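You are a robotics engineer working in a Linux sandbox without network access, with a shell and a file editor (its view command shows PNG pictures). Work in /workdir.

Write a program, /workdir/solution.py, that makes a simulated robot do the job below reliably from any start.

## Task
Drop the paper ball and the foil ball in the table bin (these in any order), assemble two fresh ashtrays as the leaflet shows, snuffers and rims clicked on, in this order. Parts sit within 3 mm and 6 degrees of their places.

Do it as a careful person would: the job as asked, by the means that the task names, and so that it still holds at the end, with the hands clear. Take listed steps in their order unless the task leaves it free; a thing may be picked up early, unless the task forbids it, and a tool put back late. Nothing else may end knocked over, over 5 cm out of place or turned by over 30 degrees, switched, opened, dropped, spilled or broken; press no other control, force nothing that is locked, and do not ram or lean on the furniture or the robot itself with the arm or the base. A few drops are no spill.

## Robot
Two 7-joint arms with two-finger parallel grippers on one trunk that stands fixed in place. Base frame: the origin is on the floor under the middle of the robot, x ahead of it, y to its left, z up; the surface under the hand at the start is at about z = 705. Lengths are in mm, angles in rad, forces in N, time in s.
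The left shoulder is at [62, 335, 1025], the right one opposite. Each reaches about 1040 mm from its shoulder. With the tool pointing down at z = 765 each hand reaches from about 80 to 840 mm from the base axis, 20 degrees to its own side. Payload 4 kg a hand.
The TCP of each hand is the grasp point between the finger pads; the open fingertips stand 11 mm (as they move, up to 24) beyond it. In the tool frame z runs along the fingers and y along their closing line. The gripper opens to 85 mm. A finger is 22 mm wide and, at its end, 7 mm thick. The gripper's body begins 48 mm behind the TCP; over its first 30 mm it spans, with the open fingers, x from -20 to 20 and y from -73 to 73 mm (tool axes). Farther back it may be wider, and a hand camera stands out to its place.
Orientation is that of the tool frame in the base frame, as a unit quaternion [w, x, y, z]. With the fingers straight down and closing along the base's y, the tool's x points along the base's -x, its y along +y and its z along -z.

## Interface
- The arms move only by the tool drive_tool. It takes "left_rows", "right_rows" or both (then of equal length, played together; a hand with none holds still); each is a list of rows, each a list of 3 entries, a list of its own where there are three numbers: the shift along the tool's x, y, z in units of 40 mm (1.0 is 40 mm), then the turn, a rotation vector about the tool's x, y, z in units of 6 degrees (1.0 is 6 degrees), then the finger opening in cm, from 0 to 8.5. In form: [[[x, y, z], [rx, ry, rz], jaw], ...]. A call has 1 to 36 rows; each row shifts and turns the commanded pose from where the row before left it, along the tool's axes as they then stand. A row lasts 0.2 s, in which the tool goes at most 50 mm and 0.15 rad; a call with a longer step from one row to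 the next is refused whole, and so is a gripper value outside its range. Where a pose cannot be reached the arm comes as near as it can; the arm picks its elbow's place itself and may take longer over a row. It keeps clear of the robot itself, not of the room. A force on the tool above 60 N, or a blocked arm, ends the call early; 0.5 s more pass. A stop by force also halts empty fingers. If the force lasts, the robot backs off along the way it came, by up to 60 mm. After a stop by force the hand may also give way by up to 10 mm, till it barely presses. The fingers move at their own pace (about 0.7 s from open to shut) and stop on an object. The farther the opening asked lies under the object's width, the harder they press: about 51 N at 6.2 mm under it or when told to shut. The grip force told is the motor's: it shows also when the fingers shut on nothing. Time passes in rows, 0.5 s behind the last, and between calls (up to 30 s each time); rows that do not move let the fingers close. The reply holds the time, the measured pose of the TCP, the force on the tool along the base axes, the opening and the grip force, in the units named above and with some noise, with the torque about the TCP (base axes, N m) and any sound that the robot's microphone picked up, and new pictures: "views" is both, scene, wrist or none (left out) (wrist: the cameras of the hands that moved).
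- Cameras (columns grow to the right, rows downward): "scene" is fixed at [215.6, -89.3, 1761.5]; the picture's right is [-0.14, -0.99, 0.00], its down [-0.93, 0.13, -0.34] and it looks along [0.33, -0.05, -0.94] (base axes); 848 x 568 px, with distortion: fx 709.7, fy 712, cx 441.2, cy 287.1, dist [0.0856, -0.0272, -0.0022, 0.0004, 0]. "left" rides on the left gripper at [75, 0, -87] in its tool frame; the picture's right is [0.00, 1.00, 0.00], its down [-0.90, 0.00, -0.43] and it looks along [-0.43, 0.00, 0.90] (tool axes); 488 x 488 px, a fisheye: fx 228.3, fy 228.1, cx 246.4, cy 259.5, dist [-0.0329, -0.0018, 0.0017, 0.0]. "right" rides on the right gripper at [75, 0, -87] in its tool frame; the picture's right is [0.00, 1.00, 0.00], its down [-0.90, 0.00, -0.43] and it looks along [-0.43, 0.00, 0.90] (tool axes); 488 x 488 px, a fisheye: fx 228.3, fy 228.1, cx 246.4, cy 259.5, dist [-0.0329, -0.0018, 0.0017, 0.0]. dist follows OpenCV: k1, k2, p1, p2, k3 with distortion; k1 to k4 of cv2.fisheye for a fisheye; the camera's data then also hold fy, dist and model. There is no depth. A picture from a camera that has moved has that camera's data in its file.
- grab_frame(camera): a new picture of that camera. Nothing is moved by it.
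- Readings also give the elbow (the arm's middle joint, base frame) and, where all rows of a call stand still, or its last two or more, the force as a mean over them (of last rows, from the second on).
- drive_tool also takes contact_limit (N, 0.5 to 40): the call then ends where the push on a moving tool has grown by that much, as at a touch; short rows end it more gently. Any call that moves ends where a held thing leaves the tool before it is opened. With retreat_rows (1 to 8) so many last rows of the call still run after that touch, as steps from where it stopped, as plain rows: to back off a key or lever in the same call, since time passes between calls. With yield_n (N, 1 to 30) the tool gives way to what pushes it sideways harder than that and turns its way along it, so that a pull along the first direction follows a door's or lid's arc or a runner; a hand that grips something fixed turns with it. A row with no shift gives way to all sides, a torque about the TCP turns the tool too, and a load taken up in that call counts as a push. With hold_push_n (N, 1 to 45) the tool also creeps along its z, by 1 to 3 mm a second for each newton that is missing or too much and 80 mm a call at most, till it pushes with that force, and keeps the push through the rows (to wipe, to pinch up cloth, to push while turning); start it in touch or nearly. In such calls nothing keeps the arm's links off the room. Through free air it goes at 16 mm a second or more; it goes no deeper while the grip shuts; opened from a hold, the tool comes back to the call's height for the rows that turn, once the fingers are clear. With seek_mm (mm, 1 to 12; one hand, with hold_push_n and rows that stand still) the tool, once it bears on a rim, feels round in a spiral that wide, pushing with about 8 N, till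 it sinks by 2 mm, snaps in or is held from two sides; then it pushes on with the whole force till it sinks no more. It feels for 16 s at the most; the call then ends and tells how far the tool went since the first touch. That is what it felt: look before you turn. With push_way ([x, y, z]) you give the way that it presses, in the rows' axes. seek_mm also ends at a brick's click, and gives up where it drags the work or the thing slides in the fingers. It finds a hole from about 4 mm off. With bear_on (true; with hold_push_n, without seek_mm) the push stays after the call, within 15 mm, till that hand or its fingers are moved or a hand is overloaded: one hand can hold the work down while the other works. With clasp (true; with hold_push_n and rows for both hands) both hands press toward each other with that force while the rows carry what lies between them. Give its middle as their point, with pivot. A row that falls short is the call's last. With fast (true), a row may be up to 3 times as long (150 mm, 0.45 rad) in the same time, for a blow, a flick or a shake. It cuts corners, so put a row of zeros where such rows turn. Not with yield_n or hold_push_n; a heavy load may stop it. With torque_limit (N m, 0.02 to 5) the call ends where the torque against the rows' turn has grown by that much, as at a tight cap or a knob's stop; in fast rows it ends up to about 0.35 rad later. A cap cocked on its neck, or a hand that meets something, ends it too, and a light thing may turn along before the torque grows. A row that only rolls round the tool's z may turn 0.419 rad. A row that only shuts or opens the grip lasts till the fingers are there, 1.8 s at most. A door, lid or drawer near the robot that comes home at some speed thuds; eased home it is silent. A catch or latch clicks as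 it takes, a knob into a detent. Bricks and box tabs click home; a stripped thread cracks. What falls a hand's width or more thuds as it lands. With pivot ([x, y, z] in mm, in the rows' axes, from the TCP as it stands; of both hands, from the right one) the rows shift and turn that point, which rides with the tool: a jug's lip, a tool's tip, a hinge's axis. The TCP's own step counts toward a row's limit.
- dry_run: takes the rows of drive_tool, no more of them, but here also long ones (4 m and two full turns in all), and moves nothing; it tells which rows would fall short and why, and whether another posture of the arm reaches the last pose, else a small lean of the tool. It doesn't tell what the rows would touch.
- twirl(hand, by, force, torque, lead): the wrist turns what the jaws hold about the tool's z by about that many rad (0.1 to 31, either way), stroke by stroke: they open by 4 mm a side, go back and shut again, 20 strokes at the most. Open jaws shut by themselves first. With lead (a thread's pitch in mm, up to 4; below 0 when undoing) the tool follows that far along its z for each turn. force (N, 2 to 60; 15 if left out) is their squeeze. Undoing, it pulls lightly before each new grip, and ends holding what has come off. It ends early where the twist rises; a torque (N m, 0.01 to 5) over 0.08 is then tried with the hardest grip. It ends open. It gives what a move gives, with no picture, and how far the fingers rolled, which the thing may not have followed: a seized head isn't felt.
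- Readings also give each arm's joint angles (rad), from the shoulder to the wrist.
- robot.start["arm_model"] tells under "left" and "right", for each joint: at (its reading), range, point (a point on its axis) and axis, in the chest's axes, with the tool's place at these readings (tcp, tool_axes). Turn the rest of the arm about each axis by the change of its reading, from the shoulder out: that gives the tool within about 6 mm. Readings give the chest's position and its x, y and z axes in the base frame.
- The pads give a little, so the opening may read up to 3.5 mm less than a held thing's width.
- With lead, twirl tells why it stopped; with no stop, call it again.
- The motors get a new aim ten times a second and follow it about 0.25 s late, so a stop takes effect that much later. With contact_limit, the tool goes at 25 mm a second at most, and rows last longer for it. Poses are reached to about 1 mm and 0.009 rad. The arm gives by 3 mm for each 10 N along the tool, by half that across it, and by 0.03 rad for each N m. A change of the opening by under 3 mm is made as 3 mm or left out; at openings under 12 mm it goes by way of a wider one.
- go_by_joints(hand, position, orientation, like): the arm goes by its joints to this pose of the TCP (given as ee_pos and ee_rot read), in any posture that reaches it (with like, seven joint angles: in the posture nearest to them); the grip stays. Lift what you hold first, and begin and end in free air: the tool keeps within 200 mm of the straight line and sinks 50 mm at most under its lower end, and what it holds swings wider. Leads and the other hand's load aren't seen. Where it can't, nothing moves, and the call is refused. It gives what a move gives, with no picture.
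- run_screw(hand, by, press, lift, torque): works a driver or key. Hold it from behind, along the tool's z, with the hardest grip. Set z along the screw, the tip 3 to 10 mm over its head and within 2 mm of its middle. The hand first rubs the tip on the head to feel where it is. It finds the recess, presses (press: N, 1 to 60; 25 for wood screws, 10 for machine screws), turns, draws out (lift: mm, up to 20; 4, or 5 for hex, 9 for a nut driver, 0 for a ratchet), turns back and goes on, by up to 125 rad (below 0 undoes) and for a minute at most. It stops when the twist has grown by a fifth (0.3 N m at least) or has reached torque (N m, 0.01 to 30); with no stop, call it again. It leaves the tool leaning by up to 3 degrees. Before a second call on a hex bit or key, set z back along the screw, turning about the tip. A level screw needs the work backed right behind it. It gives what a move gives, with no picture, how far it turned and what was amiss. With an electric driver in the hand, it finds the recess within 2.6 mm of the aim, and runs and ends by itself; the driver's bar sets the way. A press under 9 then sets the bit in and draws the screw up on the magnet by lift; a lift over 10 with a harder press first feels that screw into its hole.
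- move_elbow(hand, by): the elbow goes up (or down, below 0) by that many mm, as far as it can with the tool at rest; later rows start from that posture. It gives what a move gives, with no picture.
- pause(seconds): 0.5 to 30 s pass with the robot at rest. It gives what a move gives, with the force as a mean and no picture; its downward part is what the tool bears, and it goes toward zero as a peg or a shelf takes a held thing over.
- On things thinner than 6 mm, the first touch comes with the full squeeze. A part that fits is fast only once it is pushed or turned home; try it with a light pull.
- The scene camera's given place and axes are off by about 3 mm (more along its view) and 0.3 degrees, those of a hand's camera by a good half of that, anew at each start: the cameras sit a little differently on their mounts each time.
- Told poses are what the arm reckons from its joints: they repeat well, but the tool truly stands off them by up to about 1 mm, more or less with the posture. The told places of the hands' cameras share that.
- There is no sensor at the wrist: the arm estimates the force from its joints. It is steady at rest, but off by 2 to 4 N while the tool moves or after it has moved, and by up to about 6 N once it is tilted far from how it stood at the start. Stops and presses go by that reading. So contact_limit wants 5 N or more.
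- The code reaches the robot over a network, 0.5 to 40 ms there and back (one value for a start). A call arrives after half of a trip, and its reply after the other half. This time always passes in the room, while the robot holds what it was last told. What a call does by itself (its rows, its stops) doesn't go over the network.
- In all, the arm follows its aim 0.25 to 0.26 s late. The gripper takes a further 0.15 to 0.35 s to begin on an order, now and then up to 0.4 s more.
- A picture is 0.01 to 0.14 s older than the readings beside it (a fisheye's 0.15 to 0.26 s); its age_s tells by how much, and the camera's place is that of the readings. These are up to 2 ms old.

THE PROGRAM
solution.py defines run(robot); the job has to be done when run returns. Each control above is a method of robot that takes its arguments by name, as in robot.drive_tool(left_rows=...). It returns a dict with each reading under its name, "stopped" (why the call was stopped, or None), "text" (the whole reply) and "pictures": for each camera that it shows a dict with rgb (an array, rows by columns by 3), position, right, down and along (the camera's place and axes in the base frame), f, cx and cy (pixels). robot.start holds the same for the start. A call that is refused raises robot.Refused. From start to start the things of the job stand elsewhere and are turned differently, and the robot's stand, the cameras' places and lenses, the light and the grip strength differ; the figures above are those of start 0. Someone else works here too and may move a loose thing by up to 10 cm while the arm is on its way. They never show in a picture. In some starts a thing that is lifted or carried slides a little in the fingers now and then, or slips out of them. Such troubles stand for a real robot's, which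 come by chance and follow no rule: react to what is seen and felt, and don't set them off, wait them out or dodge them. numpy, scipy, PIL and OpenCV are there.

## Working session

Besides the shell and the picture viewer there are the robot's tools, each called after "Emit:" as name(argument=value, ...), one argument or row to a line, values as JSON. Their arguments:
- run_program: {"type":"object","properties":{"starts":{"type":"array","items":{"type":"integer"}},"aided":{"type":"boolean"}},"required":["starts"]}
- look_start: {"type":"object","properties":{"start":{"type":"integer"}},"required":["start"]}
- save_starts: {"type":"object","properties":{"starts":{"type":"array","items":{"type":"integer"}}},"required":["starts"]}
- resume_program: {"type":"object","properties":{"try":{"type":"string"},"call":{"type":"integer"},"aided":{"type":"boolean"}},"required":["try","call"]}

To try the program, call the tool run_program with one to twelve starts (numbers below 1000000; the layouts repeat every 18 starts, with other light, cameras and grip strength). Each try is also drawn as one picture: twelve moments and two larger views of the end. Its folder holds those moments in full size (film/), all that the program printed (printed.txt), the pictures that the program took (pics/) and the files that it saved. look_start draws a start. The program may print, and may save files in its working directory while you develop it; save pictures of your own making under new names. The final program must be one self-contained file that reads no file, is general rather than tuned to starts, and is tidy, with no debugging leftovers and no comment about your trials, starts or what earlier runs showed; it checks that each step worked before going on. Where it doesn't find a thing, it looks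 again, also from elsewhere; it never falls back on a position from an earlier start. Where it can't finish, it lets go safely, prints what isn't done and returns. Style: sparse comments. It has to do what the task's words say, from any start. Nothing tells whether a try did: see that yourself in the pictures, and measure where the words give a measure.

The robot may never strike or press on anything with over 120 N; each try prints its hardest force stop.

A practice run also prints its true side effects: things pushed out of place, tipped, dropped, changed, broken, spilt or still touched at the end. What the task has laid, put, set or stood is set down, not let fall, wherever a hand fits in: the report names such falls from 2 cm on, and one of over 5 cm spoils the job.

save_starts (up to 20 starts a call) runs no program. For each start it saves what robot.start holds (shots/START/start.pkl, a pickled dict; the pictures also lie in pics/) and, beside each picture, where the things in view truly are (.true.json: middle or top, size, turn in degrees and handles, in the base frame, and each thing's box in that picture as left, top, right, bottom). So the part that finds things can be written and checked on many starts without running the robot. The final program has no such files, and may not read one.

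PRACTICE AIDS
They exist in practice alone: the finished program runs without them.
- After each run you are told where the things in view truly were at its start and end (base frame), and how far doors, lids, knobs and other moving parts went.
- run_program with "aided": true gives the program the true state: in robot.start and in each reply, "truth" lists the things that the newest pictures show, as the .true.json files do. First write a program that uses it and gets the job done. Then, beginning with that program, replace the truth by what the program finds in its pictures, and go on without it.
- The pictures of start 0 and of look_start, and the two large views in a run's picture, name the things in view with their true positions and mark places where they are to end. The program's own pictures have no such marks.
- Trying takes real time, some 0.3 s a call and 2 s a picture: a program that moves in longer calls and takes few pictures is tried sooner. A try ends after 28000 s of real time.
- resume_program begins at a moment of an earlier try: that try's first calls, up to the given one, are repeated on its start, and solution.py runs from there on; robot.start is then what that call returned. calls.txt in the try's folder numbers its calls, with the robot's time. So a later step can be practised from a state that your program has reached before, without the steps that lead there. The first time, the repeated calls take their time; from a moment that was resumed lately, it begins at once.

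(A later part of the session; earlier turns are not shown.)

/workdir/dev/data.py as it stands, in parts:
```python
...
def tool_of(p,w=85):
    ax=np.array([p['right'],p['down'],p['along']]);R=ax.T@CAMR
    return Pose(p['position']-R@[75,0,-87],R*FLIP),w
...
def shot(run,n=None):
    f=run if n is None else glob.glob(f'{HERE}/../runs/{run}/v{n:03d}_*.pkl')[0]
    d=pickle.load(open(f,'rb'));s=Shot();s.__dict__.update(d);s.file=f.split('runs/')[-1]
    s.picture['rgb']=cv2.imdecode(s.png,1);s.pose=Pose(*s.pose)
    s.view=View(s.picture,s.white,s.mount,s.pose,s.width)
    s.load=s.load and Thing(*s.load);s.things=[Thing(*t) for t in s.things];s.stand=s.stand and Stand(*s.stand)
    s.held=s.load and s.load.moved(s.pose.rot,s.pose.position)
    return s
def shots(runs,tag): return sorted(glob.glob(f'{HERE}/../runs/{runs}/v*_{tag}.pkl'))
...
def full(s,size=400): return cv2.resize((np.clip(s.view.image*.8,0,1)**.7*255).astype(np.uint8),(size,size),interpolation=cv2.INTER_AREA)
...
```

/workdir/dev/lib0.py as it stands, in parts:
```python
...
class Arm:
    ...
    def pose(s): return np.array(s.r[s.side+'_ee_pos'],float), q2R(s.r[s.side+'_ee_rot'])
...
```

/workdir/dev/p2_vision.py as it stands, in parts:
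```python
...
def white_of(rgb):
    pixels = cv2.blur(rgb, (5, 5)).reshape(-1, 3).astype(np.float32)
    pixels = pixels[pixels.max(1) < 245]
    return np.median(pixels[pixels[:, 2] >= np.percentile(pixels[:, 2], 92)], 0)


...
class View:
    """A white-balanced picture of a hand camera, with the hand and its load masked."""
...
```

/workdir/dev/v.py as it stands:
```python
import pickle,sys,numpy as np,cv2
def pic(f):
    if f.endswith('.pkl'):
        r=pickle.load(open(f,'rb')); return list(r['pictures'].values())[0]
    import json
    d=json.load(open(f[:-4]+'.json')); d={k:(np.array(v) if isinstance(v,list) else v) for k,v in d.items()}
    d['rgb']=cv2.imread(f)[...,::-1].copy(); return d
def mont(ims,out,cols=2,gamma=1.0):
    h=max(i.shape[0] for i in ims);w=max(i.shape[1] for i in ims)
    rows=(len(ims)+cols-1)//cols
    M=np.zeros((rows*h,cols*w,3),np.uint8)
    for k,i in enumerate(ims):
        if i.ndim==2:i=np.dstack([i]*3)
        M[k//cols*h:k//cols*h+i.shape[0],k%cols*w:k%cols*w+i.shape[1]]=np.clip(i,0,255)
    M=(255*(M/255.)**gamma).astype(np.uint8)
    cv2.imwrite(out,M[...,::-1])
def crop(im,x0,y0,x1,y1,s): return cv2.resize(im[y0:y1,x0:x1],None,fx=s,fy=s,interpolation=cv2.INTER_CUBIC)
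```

```bash
cd /workdir/dev && cat shim.py data.py; ls ../runs | tail -20
```

```text
# ================= development shim
import pickle as _pk, sys as _sys, time as _time, traceback as _tb
np.set_printoptions(precision=1, suppress=True, linewidth=200)
_N={'dish':'steel dish','liner':'black liner','grate':'steel grate','snuffer':'brass snuffer','lying snuffer':'brass snuffer','rim':'notched rim','bin':'table bin','tray':'shallow used ashtray','foil ball':'foil ball','paper ball':'paper ball','seated dish':'steel dish'}
class _S: truth=[];t=0;n=0;calls=0;log=None;short=[];job=None
def _p(*a):
    _S.log.write('%6.1f c%d '%(_S.t,_S.calls)+' '.join(str(x) for x in a)+'\n');_S.log.flush()
def _err(t):
    c=[q for q in _S.truth if q['name']==_N.get(t.kind)]
    s='%s %s tilt %.1f sc %.2f'%(t.kind,t.middle,t.tilt,t.score)
    if np.any(t.mark): s+=' yaw %.1f'%np.degrees(bearing(t.mark))
    if not c: return s
    q=min(c,key=lambda q:apart(q['centre'],t.middle))
    return s+' ERR %s true tilt %s yaw %s'%(t.middle-q['centre'],q['tilt'],q['yaw'])
class _Robot:
    def __init__(s,r): s.r=r;s.start=r.start;s.Refused=r.Refused
    def __getattr__(s,n):
        def f(**k):
            _S.calls+=1
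            r=getattr(s.r,n)(**k)
            if 'time' in r:_S.t=r['time']
            if 'left_elbow' in r:_S.last=r
            if n=='drive_tool':
                for a,b in r.items():
                    if not a.startswith(('left_','right_','chest','stopped')) and a not in('text','pictures','truth','time','heard'):_p('EXTRA',a,b)
            if 'truth' in r and n=='grab_frame':_S.truth=r['truth']
            if r.get('stopped') and 'changed by' not in r['stopped']:_p('STOP',r['stopped']);_S.short.append('%.0f STOP %s'%(_S.t,r['stopped'][25:85]))
            if r.get('heard'):
                _p('HEARD',r['heard'],{a:b for a,b in k.items() if 'rows' not in a});_S.short.append('%.0f %s%s'%(_S.t,r['heard'],k.get('hold_push_n','')))
            if 'seek_mm' in k:_p('SEEK',r['text'][-300:].replace('\n',' | '));_S.short.append('%.0f seek'%_S.t)
            if n=='dry_run':_p('DRY',[a for a in r if 'short' in a],r['text'][:160].replace('\n',' | '))
            return r
        return f
def _wrap(cls,name,after):
    old=getattr(cls,name)
    def f(self,*a,**k):
        r=old(self,*a,**k);after(self,r,*a);return r
    setattr(cls,name,f)
def _look(h,v):
    f=_sys._getframe(2);tags=[]
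    while f and f.f_code.co_name not in('persist','run'):
        if f.f_code.co_name not in('f','look_down'):tags.append(f.f_code.co_name)
        f=f.f_back
    T=_S.job.table;d=lambda t:t and (t.kind,t.foot,t.axis,t.score,t.mark)
    _S.n+=1
    _pk.dump(dict(picture={k:x for k,x in v.picture.items() if k!='rgb'},png=cv2.imencode('.png',v.picture['rgb'])[1],white=h.white,mount=h.mount,pose=tuple(h.pose),width=h.width,side=h.side,truth=_S.truth,load=d(h.load),things=[d(t) for t in T.things],stand=T.stand and (T.stand.middle,T.stand.angle),built={k:list(x) for k,x in T.built.items()},tags=tags,t=_S.t),open('v%03d_%s.pkl'%(_S.n,tags[0]),'wb'))
    _p(' look',_S.n,tags[0],h.side,v.position,'yaw %.0f twist %.2f'%(np.degrees(h.angles(h.pose)[1]),h.angles(h.pose)[1]-h.azimuth(h.pose.position)),np.array(_S.last[h.side+'_joint angles']))
_wrap(Hand,'look',_look)
_wrap(Hand,'feel',lambda h,r,p,*a:_p(' feel',r,h.pose.position,'left',h.pose.position-p.position,'F',h.force,h.load and 'foot %.1f'%h.held().foot[2]))
_wrap(Hand,'grip',lambda h,r,o:_p(' grip %.1f'%o,h.width,h.squeeze,'F',h.force))
_wrap(Table,'locate',lambda T,r,*a:_p('located',_err(r[0])))
_wrap(Table,'choose',lambda T,r,h,*a:r[0]>6 and _p(' choose',_sys._getframe(2).f_code.co_name,'cost %.1f'%r[0],r[1].position,np.degrees(np.hstack(h.angles(r[1])))))
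_wrap(Table,'tune_camera',lambda T,r,h:_p('mount',h.side,h.mount[:3],np.degrees(h.mount[3:]),T.stand.middle,np.degrees(T.stand.angle),T.stand.score))
_wrap(Job,'prepare',lambda J,r:[_p(' known',_err(t)) for t in J.table.things])
_wrap(Job,'measure',lambda J,r,*a:_p('measured',_err(r)))
_wrap(Job,'see_load',lambda J,r,h,*a:_p('load',h.load.foot,np.degrees(h.load.axis[:2]),_err(h.held())))
_wrap(Job,'see_seat',lambda J,r,h,*a:_p('seat',r,r-J.table.seat(h.side),'angle %.1f'%np.degrees(J.table.stand.angle)))
_wrap(Job,'seated',lambda J,r,*a:_p('seated',r and _err(r)))
_wrap(Job,'persist',lambda J,r,h,s,k:_p('DONE',h.side,k,'cpu %.0f'%_time.process_time(),'\n'))
def _mi(s,*a): _p('MISHAP',*a);_S.short.append('%.0f MISHAP %s'%(_S.t,a[0]));Exception.__init__(s,*a)
Mishap.__init__=_mi
def _ji(J,r,*a):_S.job=J
_wrap(Job,'__init__',_ji)
_run=run
def run(robot):
    _S.log=open('log.txt','w')
    try:_run(_Robot(robot))
    except Exception:_p(_tb.format_exc());print(_tb.format_exc()[-600:])
    print('; '.join(_S.short)[-900:])

def _wf(name,after):
    old=globals()[name]
    def f(*a,**k):
        r=old(*a,**k);after(r,*a);return r
    globals()[name]=f
_wf('shows_in_bin',lambda r,*a:(_p('in bin',r),r or _S.short.append('not seen in bin')))
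_wf('narrow_bore',lambda r,v,s:_p('narrow %.2f'%r,s.axis))
import pickle,glob,numpy as np,cv2,os,sys,time
from v import mont,crop,pic
np.set_printoptions(precision=2,suppress=True,linewidth=200)
HERE=os.path.dirname(os.path.abspath(__file__))
for f in sorted(glob.glob(HERE+'/p[0-9]_*.py')): exec(compile(open(f).read(),f,'exec'))
S6=[19,20,21,22,25,28,29,32,33,34]
CAMR=np.array([[0,1,0],[-.9023,0,-.4311],[-.4311,0,.9023]])
def tool_of(p,w=85):
    ax=np.array([p['right'],p['down'],p['along']]);R=ax.T@CAMR
    return Pose(p['position']-R@[75,0,-87],R*FLIP),w
_w={}
MOUNT=pickle.load(open(HERE+'/mounts.pkl','rb')) if os.path.exists(HERE+'/mounts.pkl') else {}
def load6(s,n,mount=True):
    d=f'{HERE}/../runs/006_start{s}/';r=pickle.load(open(d+n+'.pkl','rb'));(cam,p),=r['pictures'].items()
    if (s,cam) not in _w:_w[s,cam]=white_of(pic(d+f'pics/000_{cam}.png')['rgb'])
    return View(p,_w[s,cam],MOUNT.get((s,cam),np.zeros(6)) if mount else np.zeros(6),*tool_of(p)),r['truth']
NAMES={'dish':'steel dish','liner':'black liner','grate':'steel grate','snuffer':'brass snuffer','rim':'notched rim','bin':'table bin','tray':'shallow used ashtray','bowl':'ashtray','foil ball':'foil ball','paper ball':'paper ball','stand':'ashtray stand'}
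def tr(truth,kind):
    if kind=='ring':
        return [dict(centre=np.array(t['centre'])+k*56*heading(np.radians(t['yaw']))+[0,0,8.5],tilt=0) for t in tr(truth,'stand') for k in(1,-1)]
    return sorted([t for t in truth if t['name']==NAMES[kind]],key=lambda t:t['centre'][1])
def draw(view,things,size=300,half=None,gamma=.7):
    t=things[0];uv=view.project(t.place(t.hull()));c=(uv.max(0)+uv.min(0))/2;h=half or (uv.max(0)-uv.min(0)).max()*.65+5
    k=size/2/h;M=np.array([[k,0,size/2-k*c[0]],[0,k,size/2-k*c[1]]])
    im=cv2.warpAffine((np.clip(view.image*.7,0,1)**gamma*255).astype(np.uint8),M,(size,size),flags=cv2.INTER_CUBIC)
    for t,col in zip(things,[(255,0,255),(0,255,255),(255,255,0),(255,0,0)]*5):
        l,n=outline(view,t);uv=view.project(t.place(l));fr=view.pixels(uv[None])[1][0]
        for p in uv[fr]@M[:,:2].T+M[:,2]: cv2.circle(im,(int(round(p[0])),int(round(p[1]))),1,col,-1)
    return im
class Shot: pass
def shot(run,n=None):
    f=run if n is None else glob.glob(f'{HERE}/../runs/{run}/v{n:03d}_*.pkl')[0]
    d=pickle.load(open(f,'rb'));s=Shot();s.__dict__.update(d);s.file=f.split('runs/')[-1]
    s.picture['rgb']=cv2.imdecode(s.png,1);s.pose=Pose(*s.pose)
    s.view=View(s.picture,s.white,s.mount,s.pose,s.width)
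    s.load=s.load and Thing(*s.load);s.things=[Thing(*t) for t in s.things];s.stand=s.stand and Stand(*s.stand)
    s.held=s.load and s.load.moved(s.pose.rot,s.pose.position)
    return s
def shots(runs,tag): return sorted(glob.glob(f'{HERE}/../runs/{runs}/v*_{tag}.pkl'))
def at(s,p,half=40,size=240,gain=.8):
    c=s.view.project(np.array(p,float));k=size/2/half;M=np.array([[k,0,size/2-k*c[0]],[0,k,size/2-k*c[1]]])
    return cv2.warpAffine((np.clip(s.view.image*gain,0,1)**.7*255).astype(np.uint8),M,(size,size),flags=cv2.INTER_CUBIC)
def full(s,size=400): return cv2.resize((np.clip(s.view.image*.8,0,1)**.7*255).astype(np.uint8),(size,size),interpolation=cv2.INTER_AREA)
def near(s,kind,p):
    T=tr(s.truth,kind.replace('lying ',''))
    return min(T,key=lambda q:apart(q['centre'],p)) if T else None
004_start0
005_start0
006_start19
006_start20
006_start21
006_start22
006_start25
006_start28
006_start29
006_start32
006_start33
006_start34
007_start0
007_start19
008_start20
008_start21
008_start22
008_start25
008_start29
008_start33
```

View /workdir/start0/pics/000_scene.png

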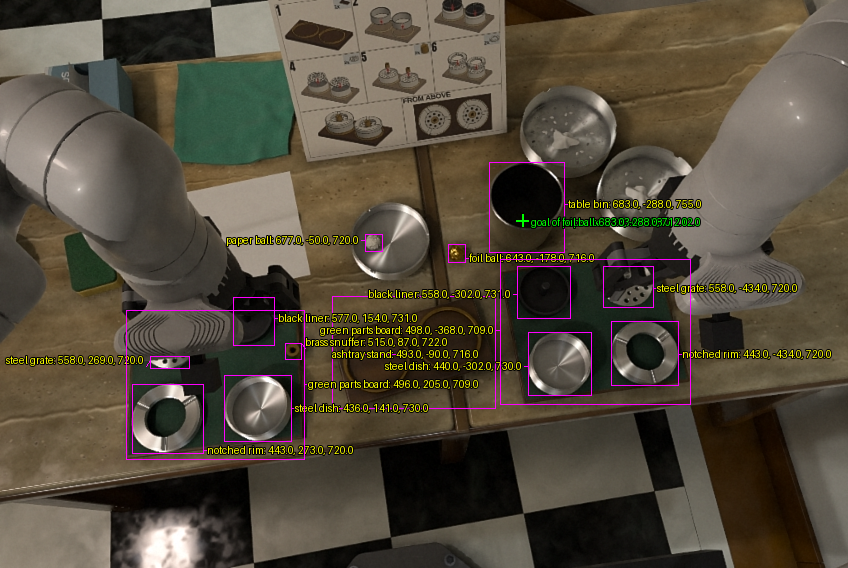

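```bash
cd /workdir/runs && grep -v EXTRA 008_start20/log.txt | awk '$1>325 && $1<400' | cut -c1-230 | head -70
```

```text
 329.8 c242  feel True [476.1 165.5 770.1] left [-0.5 -0.1  8.2] F [ 0.9 -0.8  1.5] foot 741.2
 331.4 c243  grip 30.1 29.9 0.1 F [ 0.9 -1.1  0.7]
 336.1 c247  look 48 seated left [477.4 163.9 901.3] yaw -30 twist -0.16 [ 0.4  0.5  0.1  2.1 -0.1  0.6  0.2]
 336.1 c247 seated grate [477. 165. 748.] tilt 0.0 sc 1.00 yaw -88.2 ERR [ 1. -0. -0.] true tilt 0 yaw 92.0
 338.8 c248 DONE left grate cpu 17 
 341.2 c251  look 49 locate right [ 484.7 -317.6  888.8] yaw -1 twist -0.07 [ 0.   0.5  0.   2.1 -0.   0.5 -0. ]
 341.2 c251 located lying snuffer [ 487.5 -317.3  719. ] tilt 90.0 sc 0.96 ERR [-1.5 -1.3  5. ] true tilt 90 yaw 0.0
 343.9 c254  look 50 top_end right [ 491.7 -204.5  840.1] yaw -3 twist -0.43 [ 0.4  0.7  0.   2.1 -0.1  0.4 -0.3]
 346.8 c257  look 51 top_end right [ 477.5 -433.   839.8] yaw -3 twist 0.20 [-0.3  0.7 -0.   2.2  0.1  0.3  0.2]
 346.8 c257 narrow -0.10 [0.1 1.  0. ]
 346.8 c257 narrow 0.69 [-0.1 -1.  -0. ]
 346.8 c258 DRY [] every row is in reach
 351.5 c259 STOP stopped in row 15 (right hand): the arm was blocked (upper arm on something outside); the commanded pose is now the measured one
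 351.5 c259 MISHAP a move was stopped
 358.7 c264  look 52 locate right [ 485.5 -319.   889.8] yaw 10 twist 0.16 [-0.1  0.5 -0.1  2.1  0.1  0.5  0.1]
 358.7 c264 located lying snuffer [ 487.4 -317.6  719. ] tilt 90.0 sc 0.93 ERR [-1.6 -1.6  5. ] true tilt 90 yaw 0.0
 361.2 c267  look 53 top_end right [ 486.5 -433.9  838.7] yaw 1 twist 0.29 [-0.3  0.7 -0.   2.1  0.1  0.4  0.2]
 364.3 c270  look 54 top_end right [ 482.6 -203.9  839.8] yaw 1 twist -0.35 [ 0.4  0.7  0.   2.1 -0.   0.4 -0.3]
 364.3 c270 narrow 0.83 [ 0. -1. -0.]
 364.3 c270 narrow -0.03 [-0.  1.  0.]
 364.3 c271 DRY [] every row is in reach
 370.0 c275  look 55 stand_up right [ 486.  -441.5  795.9] yaw -90 twist -1.57 [-0.4  0.9 -0.1  1.8 -0.7  0.9 -0.6]
 372.3 c276  feel False [ 487.6 -332.2  732.1] left [-0.   0.6 -0.2] F [-0.8 -0.3  0.5] None
 374.1 c277  grip 10.0 19.5 45.5 F [-1.3 -2.7  1.5]
 375.1 c279 DRY [] every row is in reach
 381.7 c283  look 56 stand_up right [ 426.7 -108.6  862. ] yaw 0 twist -0.52 [ 0.5  1.2 -0.6  2.4 -0.9 -1.6  0.1]
 385.0 c284  feel True [ 456.1 -106.7  738.2] left [-0.  -0.   7.1] F [ 2.1 -1.   1.9] foot 714.1
 386.5 c285  grip 27.5 27.3 0.0 F [ 2.4 -1.   1.6]
 392.1 c289  look 57 locate right [ 471.4 -108.3  888.9] yaw 20 twist -0.19 [-0.2  0.9 -1.1  2.  -2.1 -1.   2. ]
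 392.1 c289 located snuffer [ 473.2 -107.3  718. ] tilt 0.0 sc 0.94 ERR [-0.8 -1.3 -4. ] true tilt 0 yaw 91.0
 394.5 c292  look 58 pick_part right [542.4 -83.2 869.6] yaw 20 twist -0.16 [-0.1  1.  -1.1  1.7 -2.1 -1.   2.2]
 394.5 c292 measured snuffer [ 473.1 -107.3  722. ] tilt 0.0 sc 1.00 ERR [-0.9 -1.3  0. ] true tilt 0 yaw 91.0
 399.7 c296  feel False [ 473.1 -107.1  740.2] left [ 0.   0.2 -0.6] F [-0.7 -2.2  0. ] None
```

```bash
cd /workdir/runs && for s in 008_start20 008_start21 008_start22 008_start25 008_start29 008_start33 007_start0 007_start19; do echo == $s; grep -v EXTRA $s/log.txt | awk '/DONE right foil/{exit} /located foil|feel|grip|STOP|MISHAP|HEARD|choose/{print}' | cut -c1-170 | head -16; done
```

```text
== 008_start20
  66.8 c37 located foil ball [589.5  12.  719. ] tilt 0.0 sc 1.04 ERR [-1.5 -1.   3. ] true tilt 0 yaw -47.0
  72.1 c41  grip 46.0 46.3 0.0 F [ 0.  -0.8 -0.4]
  75.4 c42  feel False [589.8  11.4 730.1] left [ 0.3 -0.6 -1.4] F [ 0.3 -0.3 -0.4] None
  77.0 c43  grip 29.5 29.1 0.0 F [-0.7 -0.6  1.2]
  78.1 c44  grip 26.4 28.1 46.4 F [-0.5 -0.7  1.4]
  78.9 c45 STOP stopped in row 2 (right hand): the held thing left the tool; the commanded pose is now the measured one
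  78.9 c45 MISHAP a move was stopped
  84.6 c50 located foil ball [589.3  11.  719. ] tilt 0.0 sc 1.04 ERR [-0.7 -2.   2. ] true tilt 0 yaw -48.0
  89.5 c54  grip 46.0 46.0 0.1 F [ 0.9 -1.3  0. ]
  92.8 c55  feel False [589.4  11.3 732. ] left [0.1 0.3 0.5] F [-1.  -0.5  1.1] None
  94.4 c56  grip 29.5 29.9 0.0 F [-0.9 -0.2  1. ]
  96.1 c57 STOP stopped in row 3 (right hand): the held thing left the tool; the commanded pose is now the measured one
  96.1 c57  grip 26.4 28.1 22.0 F [-1.  -0.4  1.3]
 105.7 c65  feel False [ 628.4 -103.6  808. ] left [-0.6 -0.2  0.4] F [-0.7 -2.   2.7] foot 780.8
 107.2 c66  grip 42.0 42.4 0.1 F [-0.6 -2.   1.8]
== 008_start21
  68.2 c37 located foil ball [ 632.2 -189.5  719. ] tilt 0.0 sc 1.01 ERR [-0.8 -3.5  3. ] true tilt 0 yaw 102.0
  68.2 c37  choose pick_ball cost 11.7 [ 631.7 -186.5  731.5] [ -0.   0.   0. 100.]
  68.2 c37  choose pick_ball cost 11.5 [ 631.1 -183.6  731.5] [ -0.   0.   0. 100.]
  77.3 c43  grip 46.0 46.0 0.1 F [ 0.8 -1.3 -0.2]
  80.6 c44  feel False [ 631.8 -186.8  730.9] left [ 0.1 -0.3 -0.6] F [-0.2 -1.1 -2. ] None
  82.2 c45  grip 29.5 29.2 0.0 F [ 0.6 -0.4 -1.8]
  83.3 c46  grip 26.4 26.0 0.0 F [ 0.6 -0.4 -1.8]
  84.4 c47  grip 23.3 25.5 15.9 F [ 0.5 -0.6 -1.8]
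  95.1 c55  feel False [ 581.6 -279.4  805.1] left [ 0.4 -0.4 -0.7] F [ 1.4 -1.7 -1.8] foot 779.2
  96.7 c56  grip 42.0 42.0 0.1 F [ 0.8 -1.3 -1.3]
== 008_start22
  67.8 c37 located foil ball [739.6 -30.4 719. ] tilt 0.0 sc 1.00 ERR [ 0.6 -0.4 -1. ] true tilt 0 yaw 25.0
  67.8 c37  choose pick_ball cost 10.1 [734.5 -30.  738.1] [  3.5  -7.8   0.  -30. ]
  67.8 c37  choose pick_ball cost 15.9 [738.2 -25.6 738.1] [ 3.5 -7.8  0.  80. ]
  73.9 c41  grip 46.0 46.4 0.1 F [-1.3  1.1 -1. ]
  77.2 c42  feel False [733.5 -29.8 737.2] left [-1.   0.2 -0.9] F [-0.6 -0.3 -0.2] None
  78.7 c43  grip 29.5 29.2 0.1 F [ 0.3  0.  -0.6]
  79.8 c44  grip 26.4 28.8 11.2 F [ 0.  -0.9 -0.6]
  89.3 c52  feel False [ 728.4 -163.5  809.1] left [-0.2 -1.1 -1. ] F [ 2.  -0.4  0.9] foot 779.6
  89.3 c52 MISHAP the foil ball did not get into the bin
 115.5 c78 located foil ball [854.4  17.1 719. ] tilt 0.0 sc 1.04 ERR [ 0.4 -1.9  2. ] true tilt 0 yaw 24.0
 115.5 c78  choose pick_ball cost 30.0 [843.9  12.1 734.2] [ 10.2 -23.    0.   30. ]
 115.5 c78  choose pick_ball cost 30.0 [843.9  12.1 734.2] [ 10.2 -23.    0.   30. ]
 122.1 c83  grip 46.0 46.4 0.0 F [ 0.5  0.  -0.8]
 125.7 c84  feel False [844.1  12.7 734.5] left [0.2 0.6 0.3] F [-1.9 -0.9 -0.6] None
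 127.4 c85  grip 29.5 29.2 0.0 F [-1.6 -1.1 -1.1]
 128.5 c86  grip 26.4 26.4 0.0 F [-1.7 -0.9 -1. ]
== 008_start25
  68.7 c37 located foil ball [696.3 -42.8 719. ] tilt 0.0 sc 1.04 ERR [-0.7 -0.8  3. ] true tilt 0 yaw 22.0
  74.2 c41  grip 46.0 46.4 0.1 F [ 3.  -0.2  0.2]
  77.5 c42  feel False [696.6 -43.5 730.4] left [ 0.3 -0.7 -1.1] F [ 0.8 -1.5  0. ] None
  79.0 c43  grip 29.5 29.2 0.0 F [ 0.6 -1.5 -0.1]
  80.1 c44  grip 26.4 26.8 1.7 F [ 1.8 -0.6  0. ]
  81.6 c45  grip 23.3 26.8 18.7 F [ 1.8 -0.6  0.1]
  91.1 c53  feel False [ 732.6 -255.3  805.4] left [ 0.3  0.5 -0.4] F [ 1.6 -0.2 -0.8] foot 779.7
  92.6 c54  grip 42.0 41.5 0.1 F [ 1.8 -0.4 -0.8]
== 008_start29
  66.3 c37 located foil ball [705.6  11.7 719. ] tilt 0.0 sc 1.03 ERR [-1.4 -0.3 -1. ] true tilt 0 yaw -109.0
  66.3 c37  choose pick_ball cost 13.2 [703.4  10.5 736.7] [ 4.1 -7.6  0.  40. ]
  71.8 c41  grip 46.0 46.4 0.1 F [0.2 1.5 0.2]
  75.2 c42  feel False [703.5  10.7 736.4] left [ 0.1  0.2 -0.3] F [ 0.6  0.8 -0.4] None
  76.7 c43  grip 29.5 29.1 0.3 F [1.3 0.3 0.3]
  77.8 c44  grip 26.4 28.5 7.7 F [0.8 0.8 0.5]
  82.0 c46 HEARD thud {}
  87.8 c52  feel False [ 679.5 -143.7  807.3] left [ 0.3 -0.5 -1. ] F [ 2.2  2.3 -0.2] foot 779.1
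  87.8 c52 MISHAP the foil ball did not get into the bin
== 008_start33
  67.7 c37 located foil ball [647.1  19.8 719. ] tilt 0.0 sc 1.04 ERR [ 0.1 -0.2  3. ] true tilt 0 yaw 167.0
  72.9 c41  grip 46.0 46.4 0.0 F [ 0.3 -2.5 -1.5]
  76.2 c42  feel False [644.1  18.5 733.2] left [-0.8 -0.   0.1] F [-0.5  0.  -0.9] None
  77.8 c43  grip 29.5 29.2 0.0 F [ 1.3 -0.3 -2.9]
  78.9 c44  grip 26.4 28.1 40.0 F [ 1.3 -0.2 -2.7]
  79.9 c45 STOP stopped in row 2 (right hand): the held thing left the tool; the commanded pose is now the measured one
  79.9 c45 MISHAP a move was stopped
  85.5 c50 located foil ball [647.   19.2 719. ] tilt 0.0 sc 1.04 ERR [-0.   0.2  2. ] true tilt 0 yaw 166.0
  90.3 c54  grip 46.0 46.1 0.2 F [ 0.8  0.6 -2.3]
  93.6 c55  feel False [645.4  18.5 732.1] left [ 0.6  0.6 -1. ] F [ 1.9 -1.6 -3.2] None
  95.2 c56  grip 29.5 29.9 0.1 F [ 1.6 -1.5 -3.3]
  96.3 c57  grip 26.4 27.7 39.2 F [ 1.6 -1.5 -3.1]
  97.1 c58 STOP stopped in row 2 (right hand): the held thing left the tool; the commanded pose is now the measured one
  97.1 c58 MISHAP a move was stopped
 102.8 c63 located foil ball [647.5  19.2 719. ] tilt 0.0 sc 1.04 ERR [0.5 0.2 2. ] true tilt 0 yaw 166.0
 108.3 c68  grip 46.0 46.4 0.1 F [ 2.9 -1.3 -2.8]
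== 007_start0
  69.0 c37 located foil ball [ 641.9 -177.3  719. ] tilt 0.0 sc 1.02 ERR [-1.1  0.7  3. ] true tilt 0 yaw -17.0
  74.9 c41  grip 46.0 46.2 0.1 F [-1.  -0.1  0.3]
  78.2 c42  feel False [ 641.1 -177.1  730.9] left [-0.8  0.2 -0.6] F [0.2 0.3 2.4] None
  79.7 c43  grip 29.5 29.2 0.1 F [0.2 0.3 2. ]
  80.8 c44  grip 26.4 27.2 3.4 F [0.  0.3 2.1]
  82.4 c45  grip 23.3 27.2 20.1 F [0.  0.1 2.1]
  92.0 c53  feel False [ 683.8 -287.   805.9] left [ 0.4 -0.8 -0.6] F [0.2 0.6 1.6] foot 779.7
  93.5 c54  grip 42.0 42.2 0.0 F [0.2 0.6 1.6]
== 007_start19
  74.1 c38 located foil ball [ 747.4 -126.7  719. ] tilt 0.0 sc 1.03 ERR [-0.6  0.3 -1. ] true tilt 0 yaw 45.0
  79.9 c42  grip 46.0 46.5 0.1 F [-0.9  0.5 -2.2]
  83.2 c43  feel False [ 747.5 -122.2  736.8] left [-0.4  0.  -1.1] F [-0.2  0.8  0. ] None
  84.9 c44  grip 29.5 29.2 0.0 F [-0.1  1.6 -0.6]
  86.0 c45  grip 26.4 26.8 1.3 F [-0.1  1.5 -0.6]
  88.0 c46  grip 23.3 26.8 16.5 F [-0.1  1.6 -0.6]
  97.7 c54  feel False [ 731.4 -276.7  808.2] left [-0.  -0.2 -0. ] F [-1.6  0.  -2.6] foot 780.0
  99.2 c55  grip 42.0 42.5 0.0 F [-1.7  0.  -2.5]
```

```bash
cd /workdir/dev && python3 - <<'P'
from data import *
ims=[]
for r in ('008_start20','008_start33','008_start22','008_start29'):
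    f=shots(r,'pick_ball')[0];s=shot(f);ims.append(full(s,488))
    print(r,[ (t['name'],t['centre'],t['size'],t['yaw']) for t in s.truth if 'foil' in t['name']],s.pose.position)
mont(ims,'../view/b.png',2)
P
grep -v EXTRA ../runs/008_start33/log.txt | awk '$1>100 && $1<150' | grep -v look | cut -c1-170 | head -24; grep -n "held\|grip_force\|left the" ../runs/008_start33/calls.txt | head -5; sed -n 44,47p ../runs/008_start33/calls.txt | cut -c1-400
```

```text
008_start20 [('foil ball', [591.0, 13.0, 716.0], [28.0, 26.0, 23.0], -47.0)] [590.1  11.9 786.9]
008_start33 [('foil ball', [647.0, 20.0, 716.0], [28.0, 26.0, 23.0], 167.0)] [645.1  18.6 788. ]
008_start22 [('foil ball', [739.0, -30.0, 720.0], [28.0, 26.0, 23.0], 25.0)] [735.  -29.9 793.8]
008_start29 [('foil ball', [707.0, 12.0, 720.0], [28.0, 26.0, 23.0], -109.0)] [704.   10.5 792.2]
 102.8 c63 located foil ball [647.5  19.2 719. ] tilt 0.0 sc 1.04 ERR [0.5 0.2 2. ] true tilt 0 yaw 166.0
 108.3 c68  grip 46.0 46.4 0.1 F [ 2.9 -1.3 -2.8]
 111.7 c69  feel False [645.   17.1 732. ] left [-0.3 -0.8 -1.1] F [-0.5 -1.6 -1.8] None
 113.2 c70  grip 29.5 29.2 0.1 F [-0.4 -1.6 -1.8]
 114.3 c71  grip 26.4 27.7 39.7 F [-0.5 -1.6 -1.6]
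 115.3 c72 STOP stopped in row 2 (right hand): the held thing left the tool; the commanded pose is now the measured one
 115.3 c72 MISHAP a move was stopped
 121.0 c77 located foil ball [646.8  18.7 719. ] tilt 0.0 sc 1.04 ERR [-0.2  0.7  2. ] true tilt 0 yaw 164.0
 125.9 c81  grip 46.0 46.1 0.1 F [-0.8  0.7 -3.7]
 129.2 c82  feel False [644.3  16.9 732.6] left [-0.3 -0.5 -0.5] F [ 0.3 -2.1 -3.1] None
 130.9 c83  grip 29.5 29.2 0.2 F [ 0.7 -1.8 -2.8]
 132.0 c84  grip 26.4 27.7 2.6 F [ 0.7 -1.9 -2.7]
 133.3 c85  grip 23.3 27.7 21.3 F [ 0.7 -1.8 -2.8]
 138.3 c89 located bin [ 574.5 -200.   754.7] tilt 0.0 sc 0.99 ERR [ 0.5 -0.  -0.3] true tilt 0 yaw -93.0
 143.5 c93  feel False [ 574.5 -201.1  809.1] left [ 0.3 -0.3 -0.1] F [ 0.3  0.1 -3.5] foot 781.2
 145.1 c94  grip 42.0 42.1 0.0 F [ 0.3  0.  -4.1]
 148.8 c98 in bin True
 148.8 c98 DONE right foil ball cpu 9 
44 78.9 s drive_tool
45 79.9 s drive_tool
46 81.0 s drive_tool
47 82.3 s drive_tool
```

View /workdir/view/b.png

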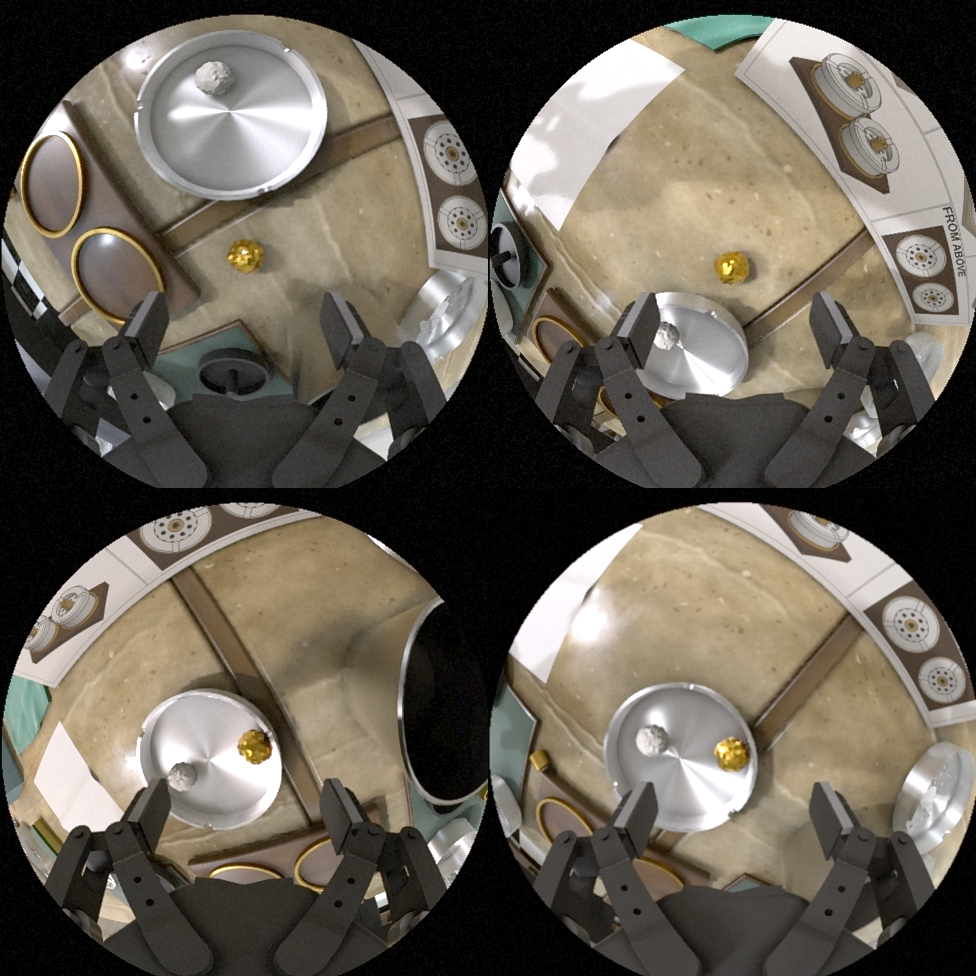

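```bash
cd /workdir/runs && ls 008_start20 | grep -v pkl; ls 008_start20/film; cd ../dev; python3 - <<'P'
from data import *
fs=sorted(glob.glob('../runs/008_start20/film/*'))
ims=[cv2.cvtColor(cv2.imread(f),cv2.COLOR_BGR2RGB) for f in fs if f.endswith(('png','jpg'))]
print([i.shape for i in ims])
mont([cv2.resize(i,(640,int(640*ims[0].shape[0]/ims[0].shape[1]))) for i in ims[5:9]],'../view/b.png',2)
P
```

```text
calls.txt
film
film.png
log.txt
pics
printed.txt
solution.py
00_0s.png
01_25s.png
02_60s.png
03_84s.png
04_108s.png
05_139s.png
06_183s.png
07_227s.png
08_282s.png
09_352s.png
10_461s.png
11_567s.png
[(400, 640, 3), (400, 640, 3), (400, 640, 3), (400, 640, 3), (400, 640, 3), (400, 640, 3), (400, 640, 3), (400, 640, 3), (400, 640, 3), (400, 640, 3), (400, 640, 3), (400, 640, 3)]
```

View /workdir/view/b.png

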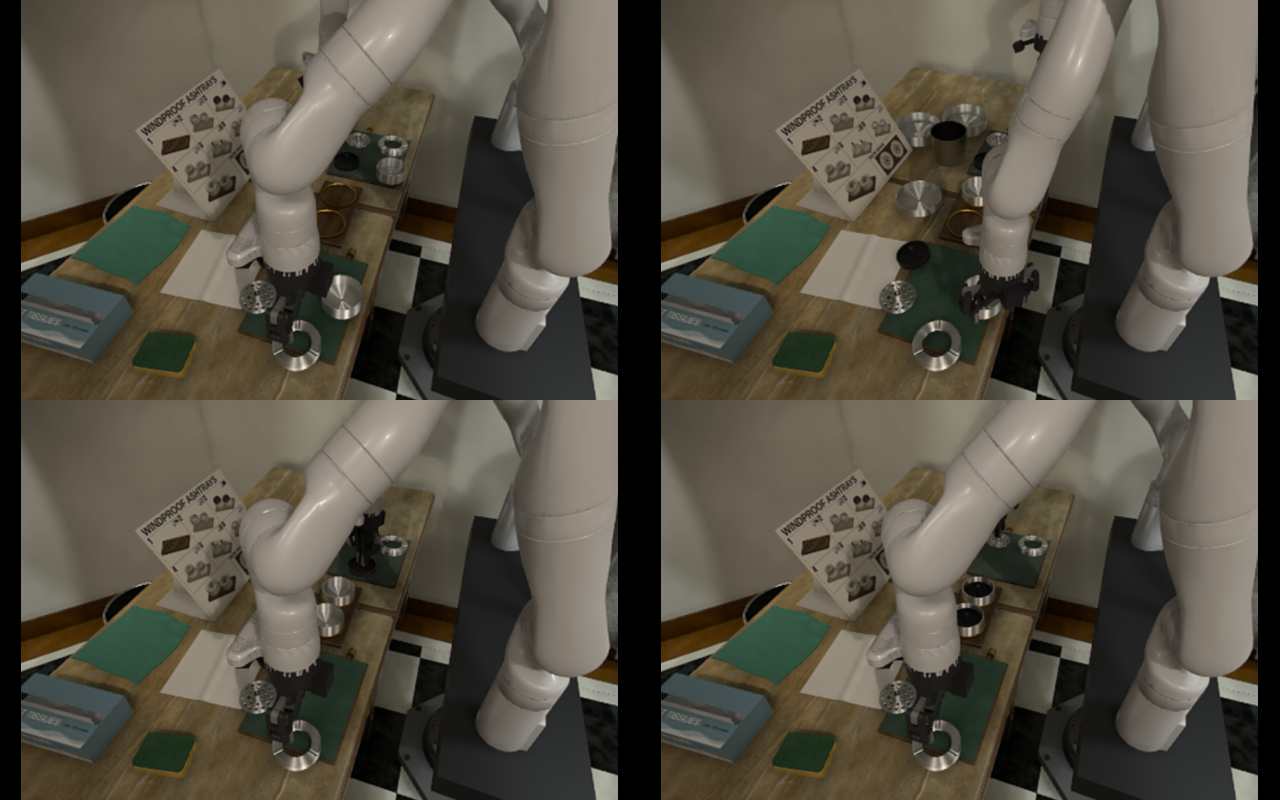

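```bash
cd /workdir/dev; python3 - <<'P'
from data import *
a=cv2.imread('../runs/008_start20/film/09_352s.png')[...,::-1]
b=cv2.imread('../runs/008_start20/pics/000_scene.png')[...,::-1]
g=lambda i:((i/255.)**.6*255).astype(np.uint8)
mont([cv2.resize(g(a),(850,560)),cv2.resize(g(b),(850,560))],'../view/b.png',2)
P
cat ../runs/008_start20/printed.txt | head -c 1200
```

```text
Stopped, as a pose is out of reach. Not done: the right rim, the left rim.
79 STOP and): the held thing left the tool; the commanded pose is no; 79 MISHAP a move was stopped; 96 STOP and): the held thing left the tool; the commanded pose is no; 352 STOP hand): the arm was blocked (upper arm on something outside);; 352 MISHAP a move was stopped; 426 snap28; 500 snap28; 522 MISHAP a pose is out of reach; 527 MISHAP a pose is out of reach; 531 MISHAP a pose is out of reach; 535 MISHAP a pose is out of reach; 540 MISHAP a pose is out of reach; 544 MISHAP a pose is out of reach; 548 MISHAP a pose is out of reach; 552 MISHAP a pose is out of reach; 556 MISHAP a pose is out of reach; 561 MISHAP a pose is out of reach; 565 MISHAP a pose is out of reach
```

View /workdir/view/b.png

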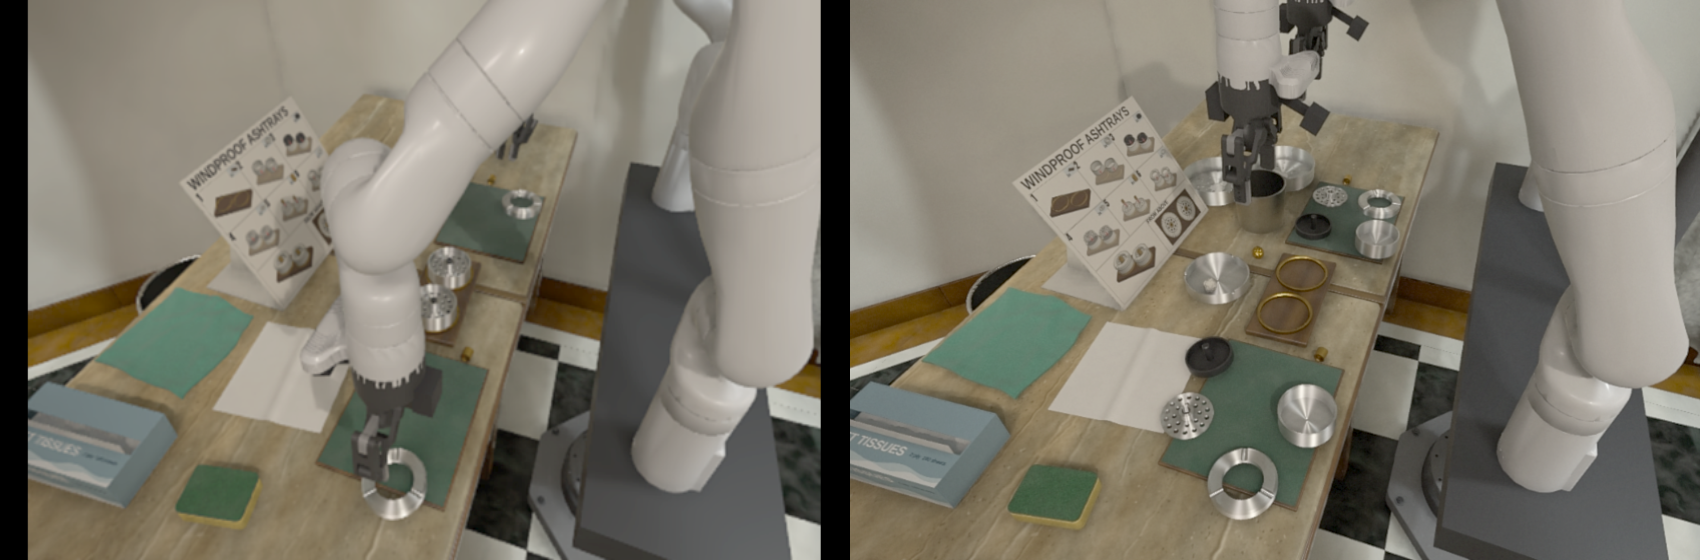

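```bash
cd /workdir/dev; cat v.py | head -40; python3 - <<'P'
from data import *
import json
ims=[]
for s in range(18):
    st=pickle.load(open(f'../shots/{s}/start.pkl','rb'))
    p=st['pictures']['right']
    v=View(p,white_of(p['rgb']),np.zeros(6),*tool_of(p))
    xs=np.arange(1000,-400,-5.);ys=np.arange(-200,-1200,-5.)
    P=np.stack(np.broadcast_arrays(xs[:,None],ys[None,:],0.),-1)
    q=st['pictures']['scene'];ax=np.array([q['right'],q['down'],q['along']]);c=(P-q['position'])@ax.T
    x,y=c[...,0]/c[...,2],c[...,1]/c[...,2];r=np.minimum(x*x+y*y,1.2);k=q['dist'];f=1+k[0]*r+k[1]*r*r
    uv=np.stack([q['cx']+q['f']*x*f,q['cy']+q['fy']*y*f],-1).astype(np.float32)
    im=cv2.remap(q['rgb'],uv,None,cv2.INTER_LINEAR);im=((im/255.)**.6*255).astype(np.uint8).copy()
    for yy in(-600,-800):cv2.line(im,(int((-200-yy)/5),0),(int((-200-yy)/5),280),(255,0,255),1)
    for xx in(0,400):cv2.line(im,(0,int((1000-xx)/5)),(200,int((1000-xx)/5)),(0,255,255),1)
    T=json.load(open(glob.glob(f'../shots/{s}/pics/*scene.true.json')[0]));T=T if isinstance(T,list) else T['things']
    c=[t['centre'] for t in T if t['name']=='ashtray stand']
    cv2.putText(im,f'{s} {c[0][:2] if c else ""}',(2,12),0,.4,(255,255,0));ims.append(im)
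    print(s,c,st['right_elbow'],st['left_elbow'],np.array(q['position']))
mont(ims,'../view/b.png',6)
P
```

```text
import pickle,sys,numpy as np,cv2
def pic(f):
    if f.endswith('.pkl'):
        r=pickle.load(open(f,'rb')); return list(r['pictures'].values())[0]
    import json
    d=json.load(open(f[:-4]+'.json')); d={k:(np.array(v) if isinstance(v,list) else v) for k,v in d.items()}
    d['rgb']=cv2.imread(f)[...,::-1].copy(); return d
def mont(ims,out,cols=2,gamma=1.0):
    h=max(i.shape[0] for i in ims);w=max(i.shape[1] for i in ims)
    rows=(len(ims)+cols-1)//cols
    M=np.zeros((rows*h,cols*w,3),np.uint8)
    for k,i in enumerate(ims):
        if i.ndim==2:i=np.dstack([i]*3)
        M[k//cols*h:k//cols*h+i.shape[0],k%cols*w:k%cols*w+i.shape[1]]=np.clip(i,0,255)
    M=(255*(M/255.)**gamma).astype(np.uint8)
    cv2.imwrite(out,M[...,::-1])
def crop(im,x0,y0,x1,y1,s): return cv2.resize(im[y0:y1,x0:x1],None,fx=s,fy=s,interpolation=cv2.INTER_CUBIC)
0 [[493.0, -90.0, 716.0]] [191.0, -542.1, 1364.0] [211.0, 283.9, 1415.0] [ 215.6  -89.3 1761.5]
1 [[581.0, -104.0, 716.0]] [211.0, -499.9, 1379.0] [201.0, 315.1, 1420.8] [ 329.5 -213.  1812.4]
2 [[480.0, 110.0, 716.0]] [257.9, -395.1, 1390.8] [174.1, 454.0, 1410.0] [ 161.3  111.8 1754.9]
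3 [[420.0, -97.0, 716.0]] [168.1, -296.0, 1430.1] [228.1, 262.0, 1404.1] [ 116.2  -17.7 1808.7]
4 [[581.0, 8.0, 716.0]] [182.9, -446.1, 1409.9] [179.2, 353.1, 1428.0] [ 451.9   29.8 1838.8]
5 [[573.0, -100.0, 716.0]] [266.1, -252.9, 1383.1] [297.0, 232.8, 1358.9] [ 358.2 -173.3 1827. ]
6 [[448.0, 16.0, 716.0]] [215.0, -484.1, 1383.8] [195.0, 302.0, 1423.0] [ 131.4  -59.5 1809.8]
7 [[570.0, -54.0, 716.0]] [225.8, -497.9, 1372.9] [293.0, 269.7, 1370.0] [ 246.8 -104.5 1770.8]
8 [[379.0, -99.0, 716.0]] [140.9, -274.0, 1434.2] [210.8, 257.9, 1411.1] [ 104.2  -45.3 1756. ]
9 [[572.0, -44.0, 716.0]] [146.0, -419.1, 1427.0] [200.9, 295.2, 1420.0] [ 458.6 -281.8 1797. ]
10 [[529.0, 44.0, 716.0]] [269.0, -368.9, 1388.1] [187.1, 438.8, 1411.0] [ 431.9  318.  1823. ]
11 [[514.0, 44.0, 716.0]] [171.0, -337.0, 1430.9] [192.1, 359.0, 1423.0] [ 411.7  130.1 1862.9]
12 [[428.0, -5.0, 716.0]] [222.0, -481.0, 1383.1] [213.9, 289.0, 1414.0] [ 219.  -101.5 1796.2]
13 [[573.0, -100.0, 716.0]] [247.0, -258.0, 1395.0] [211.9, 265.1, 1412.2] [ 443.1 -206.9 1846.7]
14 [[523.0, -109.0, 716.0]] [208.0, -487.2, 1386.0] [208.1, 287.9, 1416.0] [ 406.7  103.2 1818.9]
15 [[400.0, 4.0, 716.0]] [156.0, -371.0, 1432.9] [208.0, 388.9, 1413.9] [ 301.9 -624.1 1616.7]
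16 [[454.0, 46.0, 716.0]] [163.0, -416.8, 1424.0] [161.8, 320.9, 1433.0] [ 248.9   -3.3 1852.9]
17 [[557.0, -52.0, 716.0]] [236.1, -461.1, 1383.8] [218.0, 284.9, 1412.0] [ 231.3   86.9 2136.4]
```

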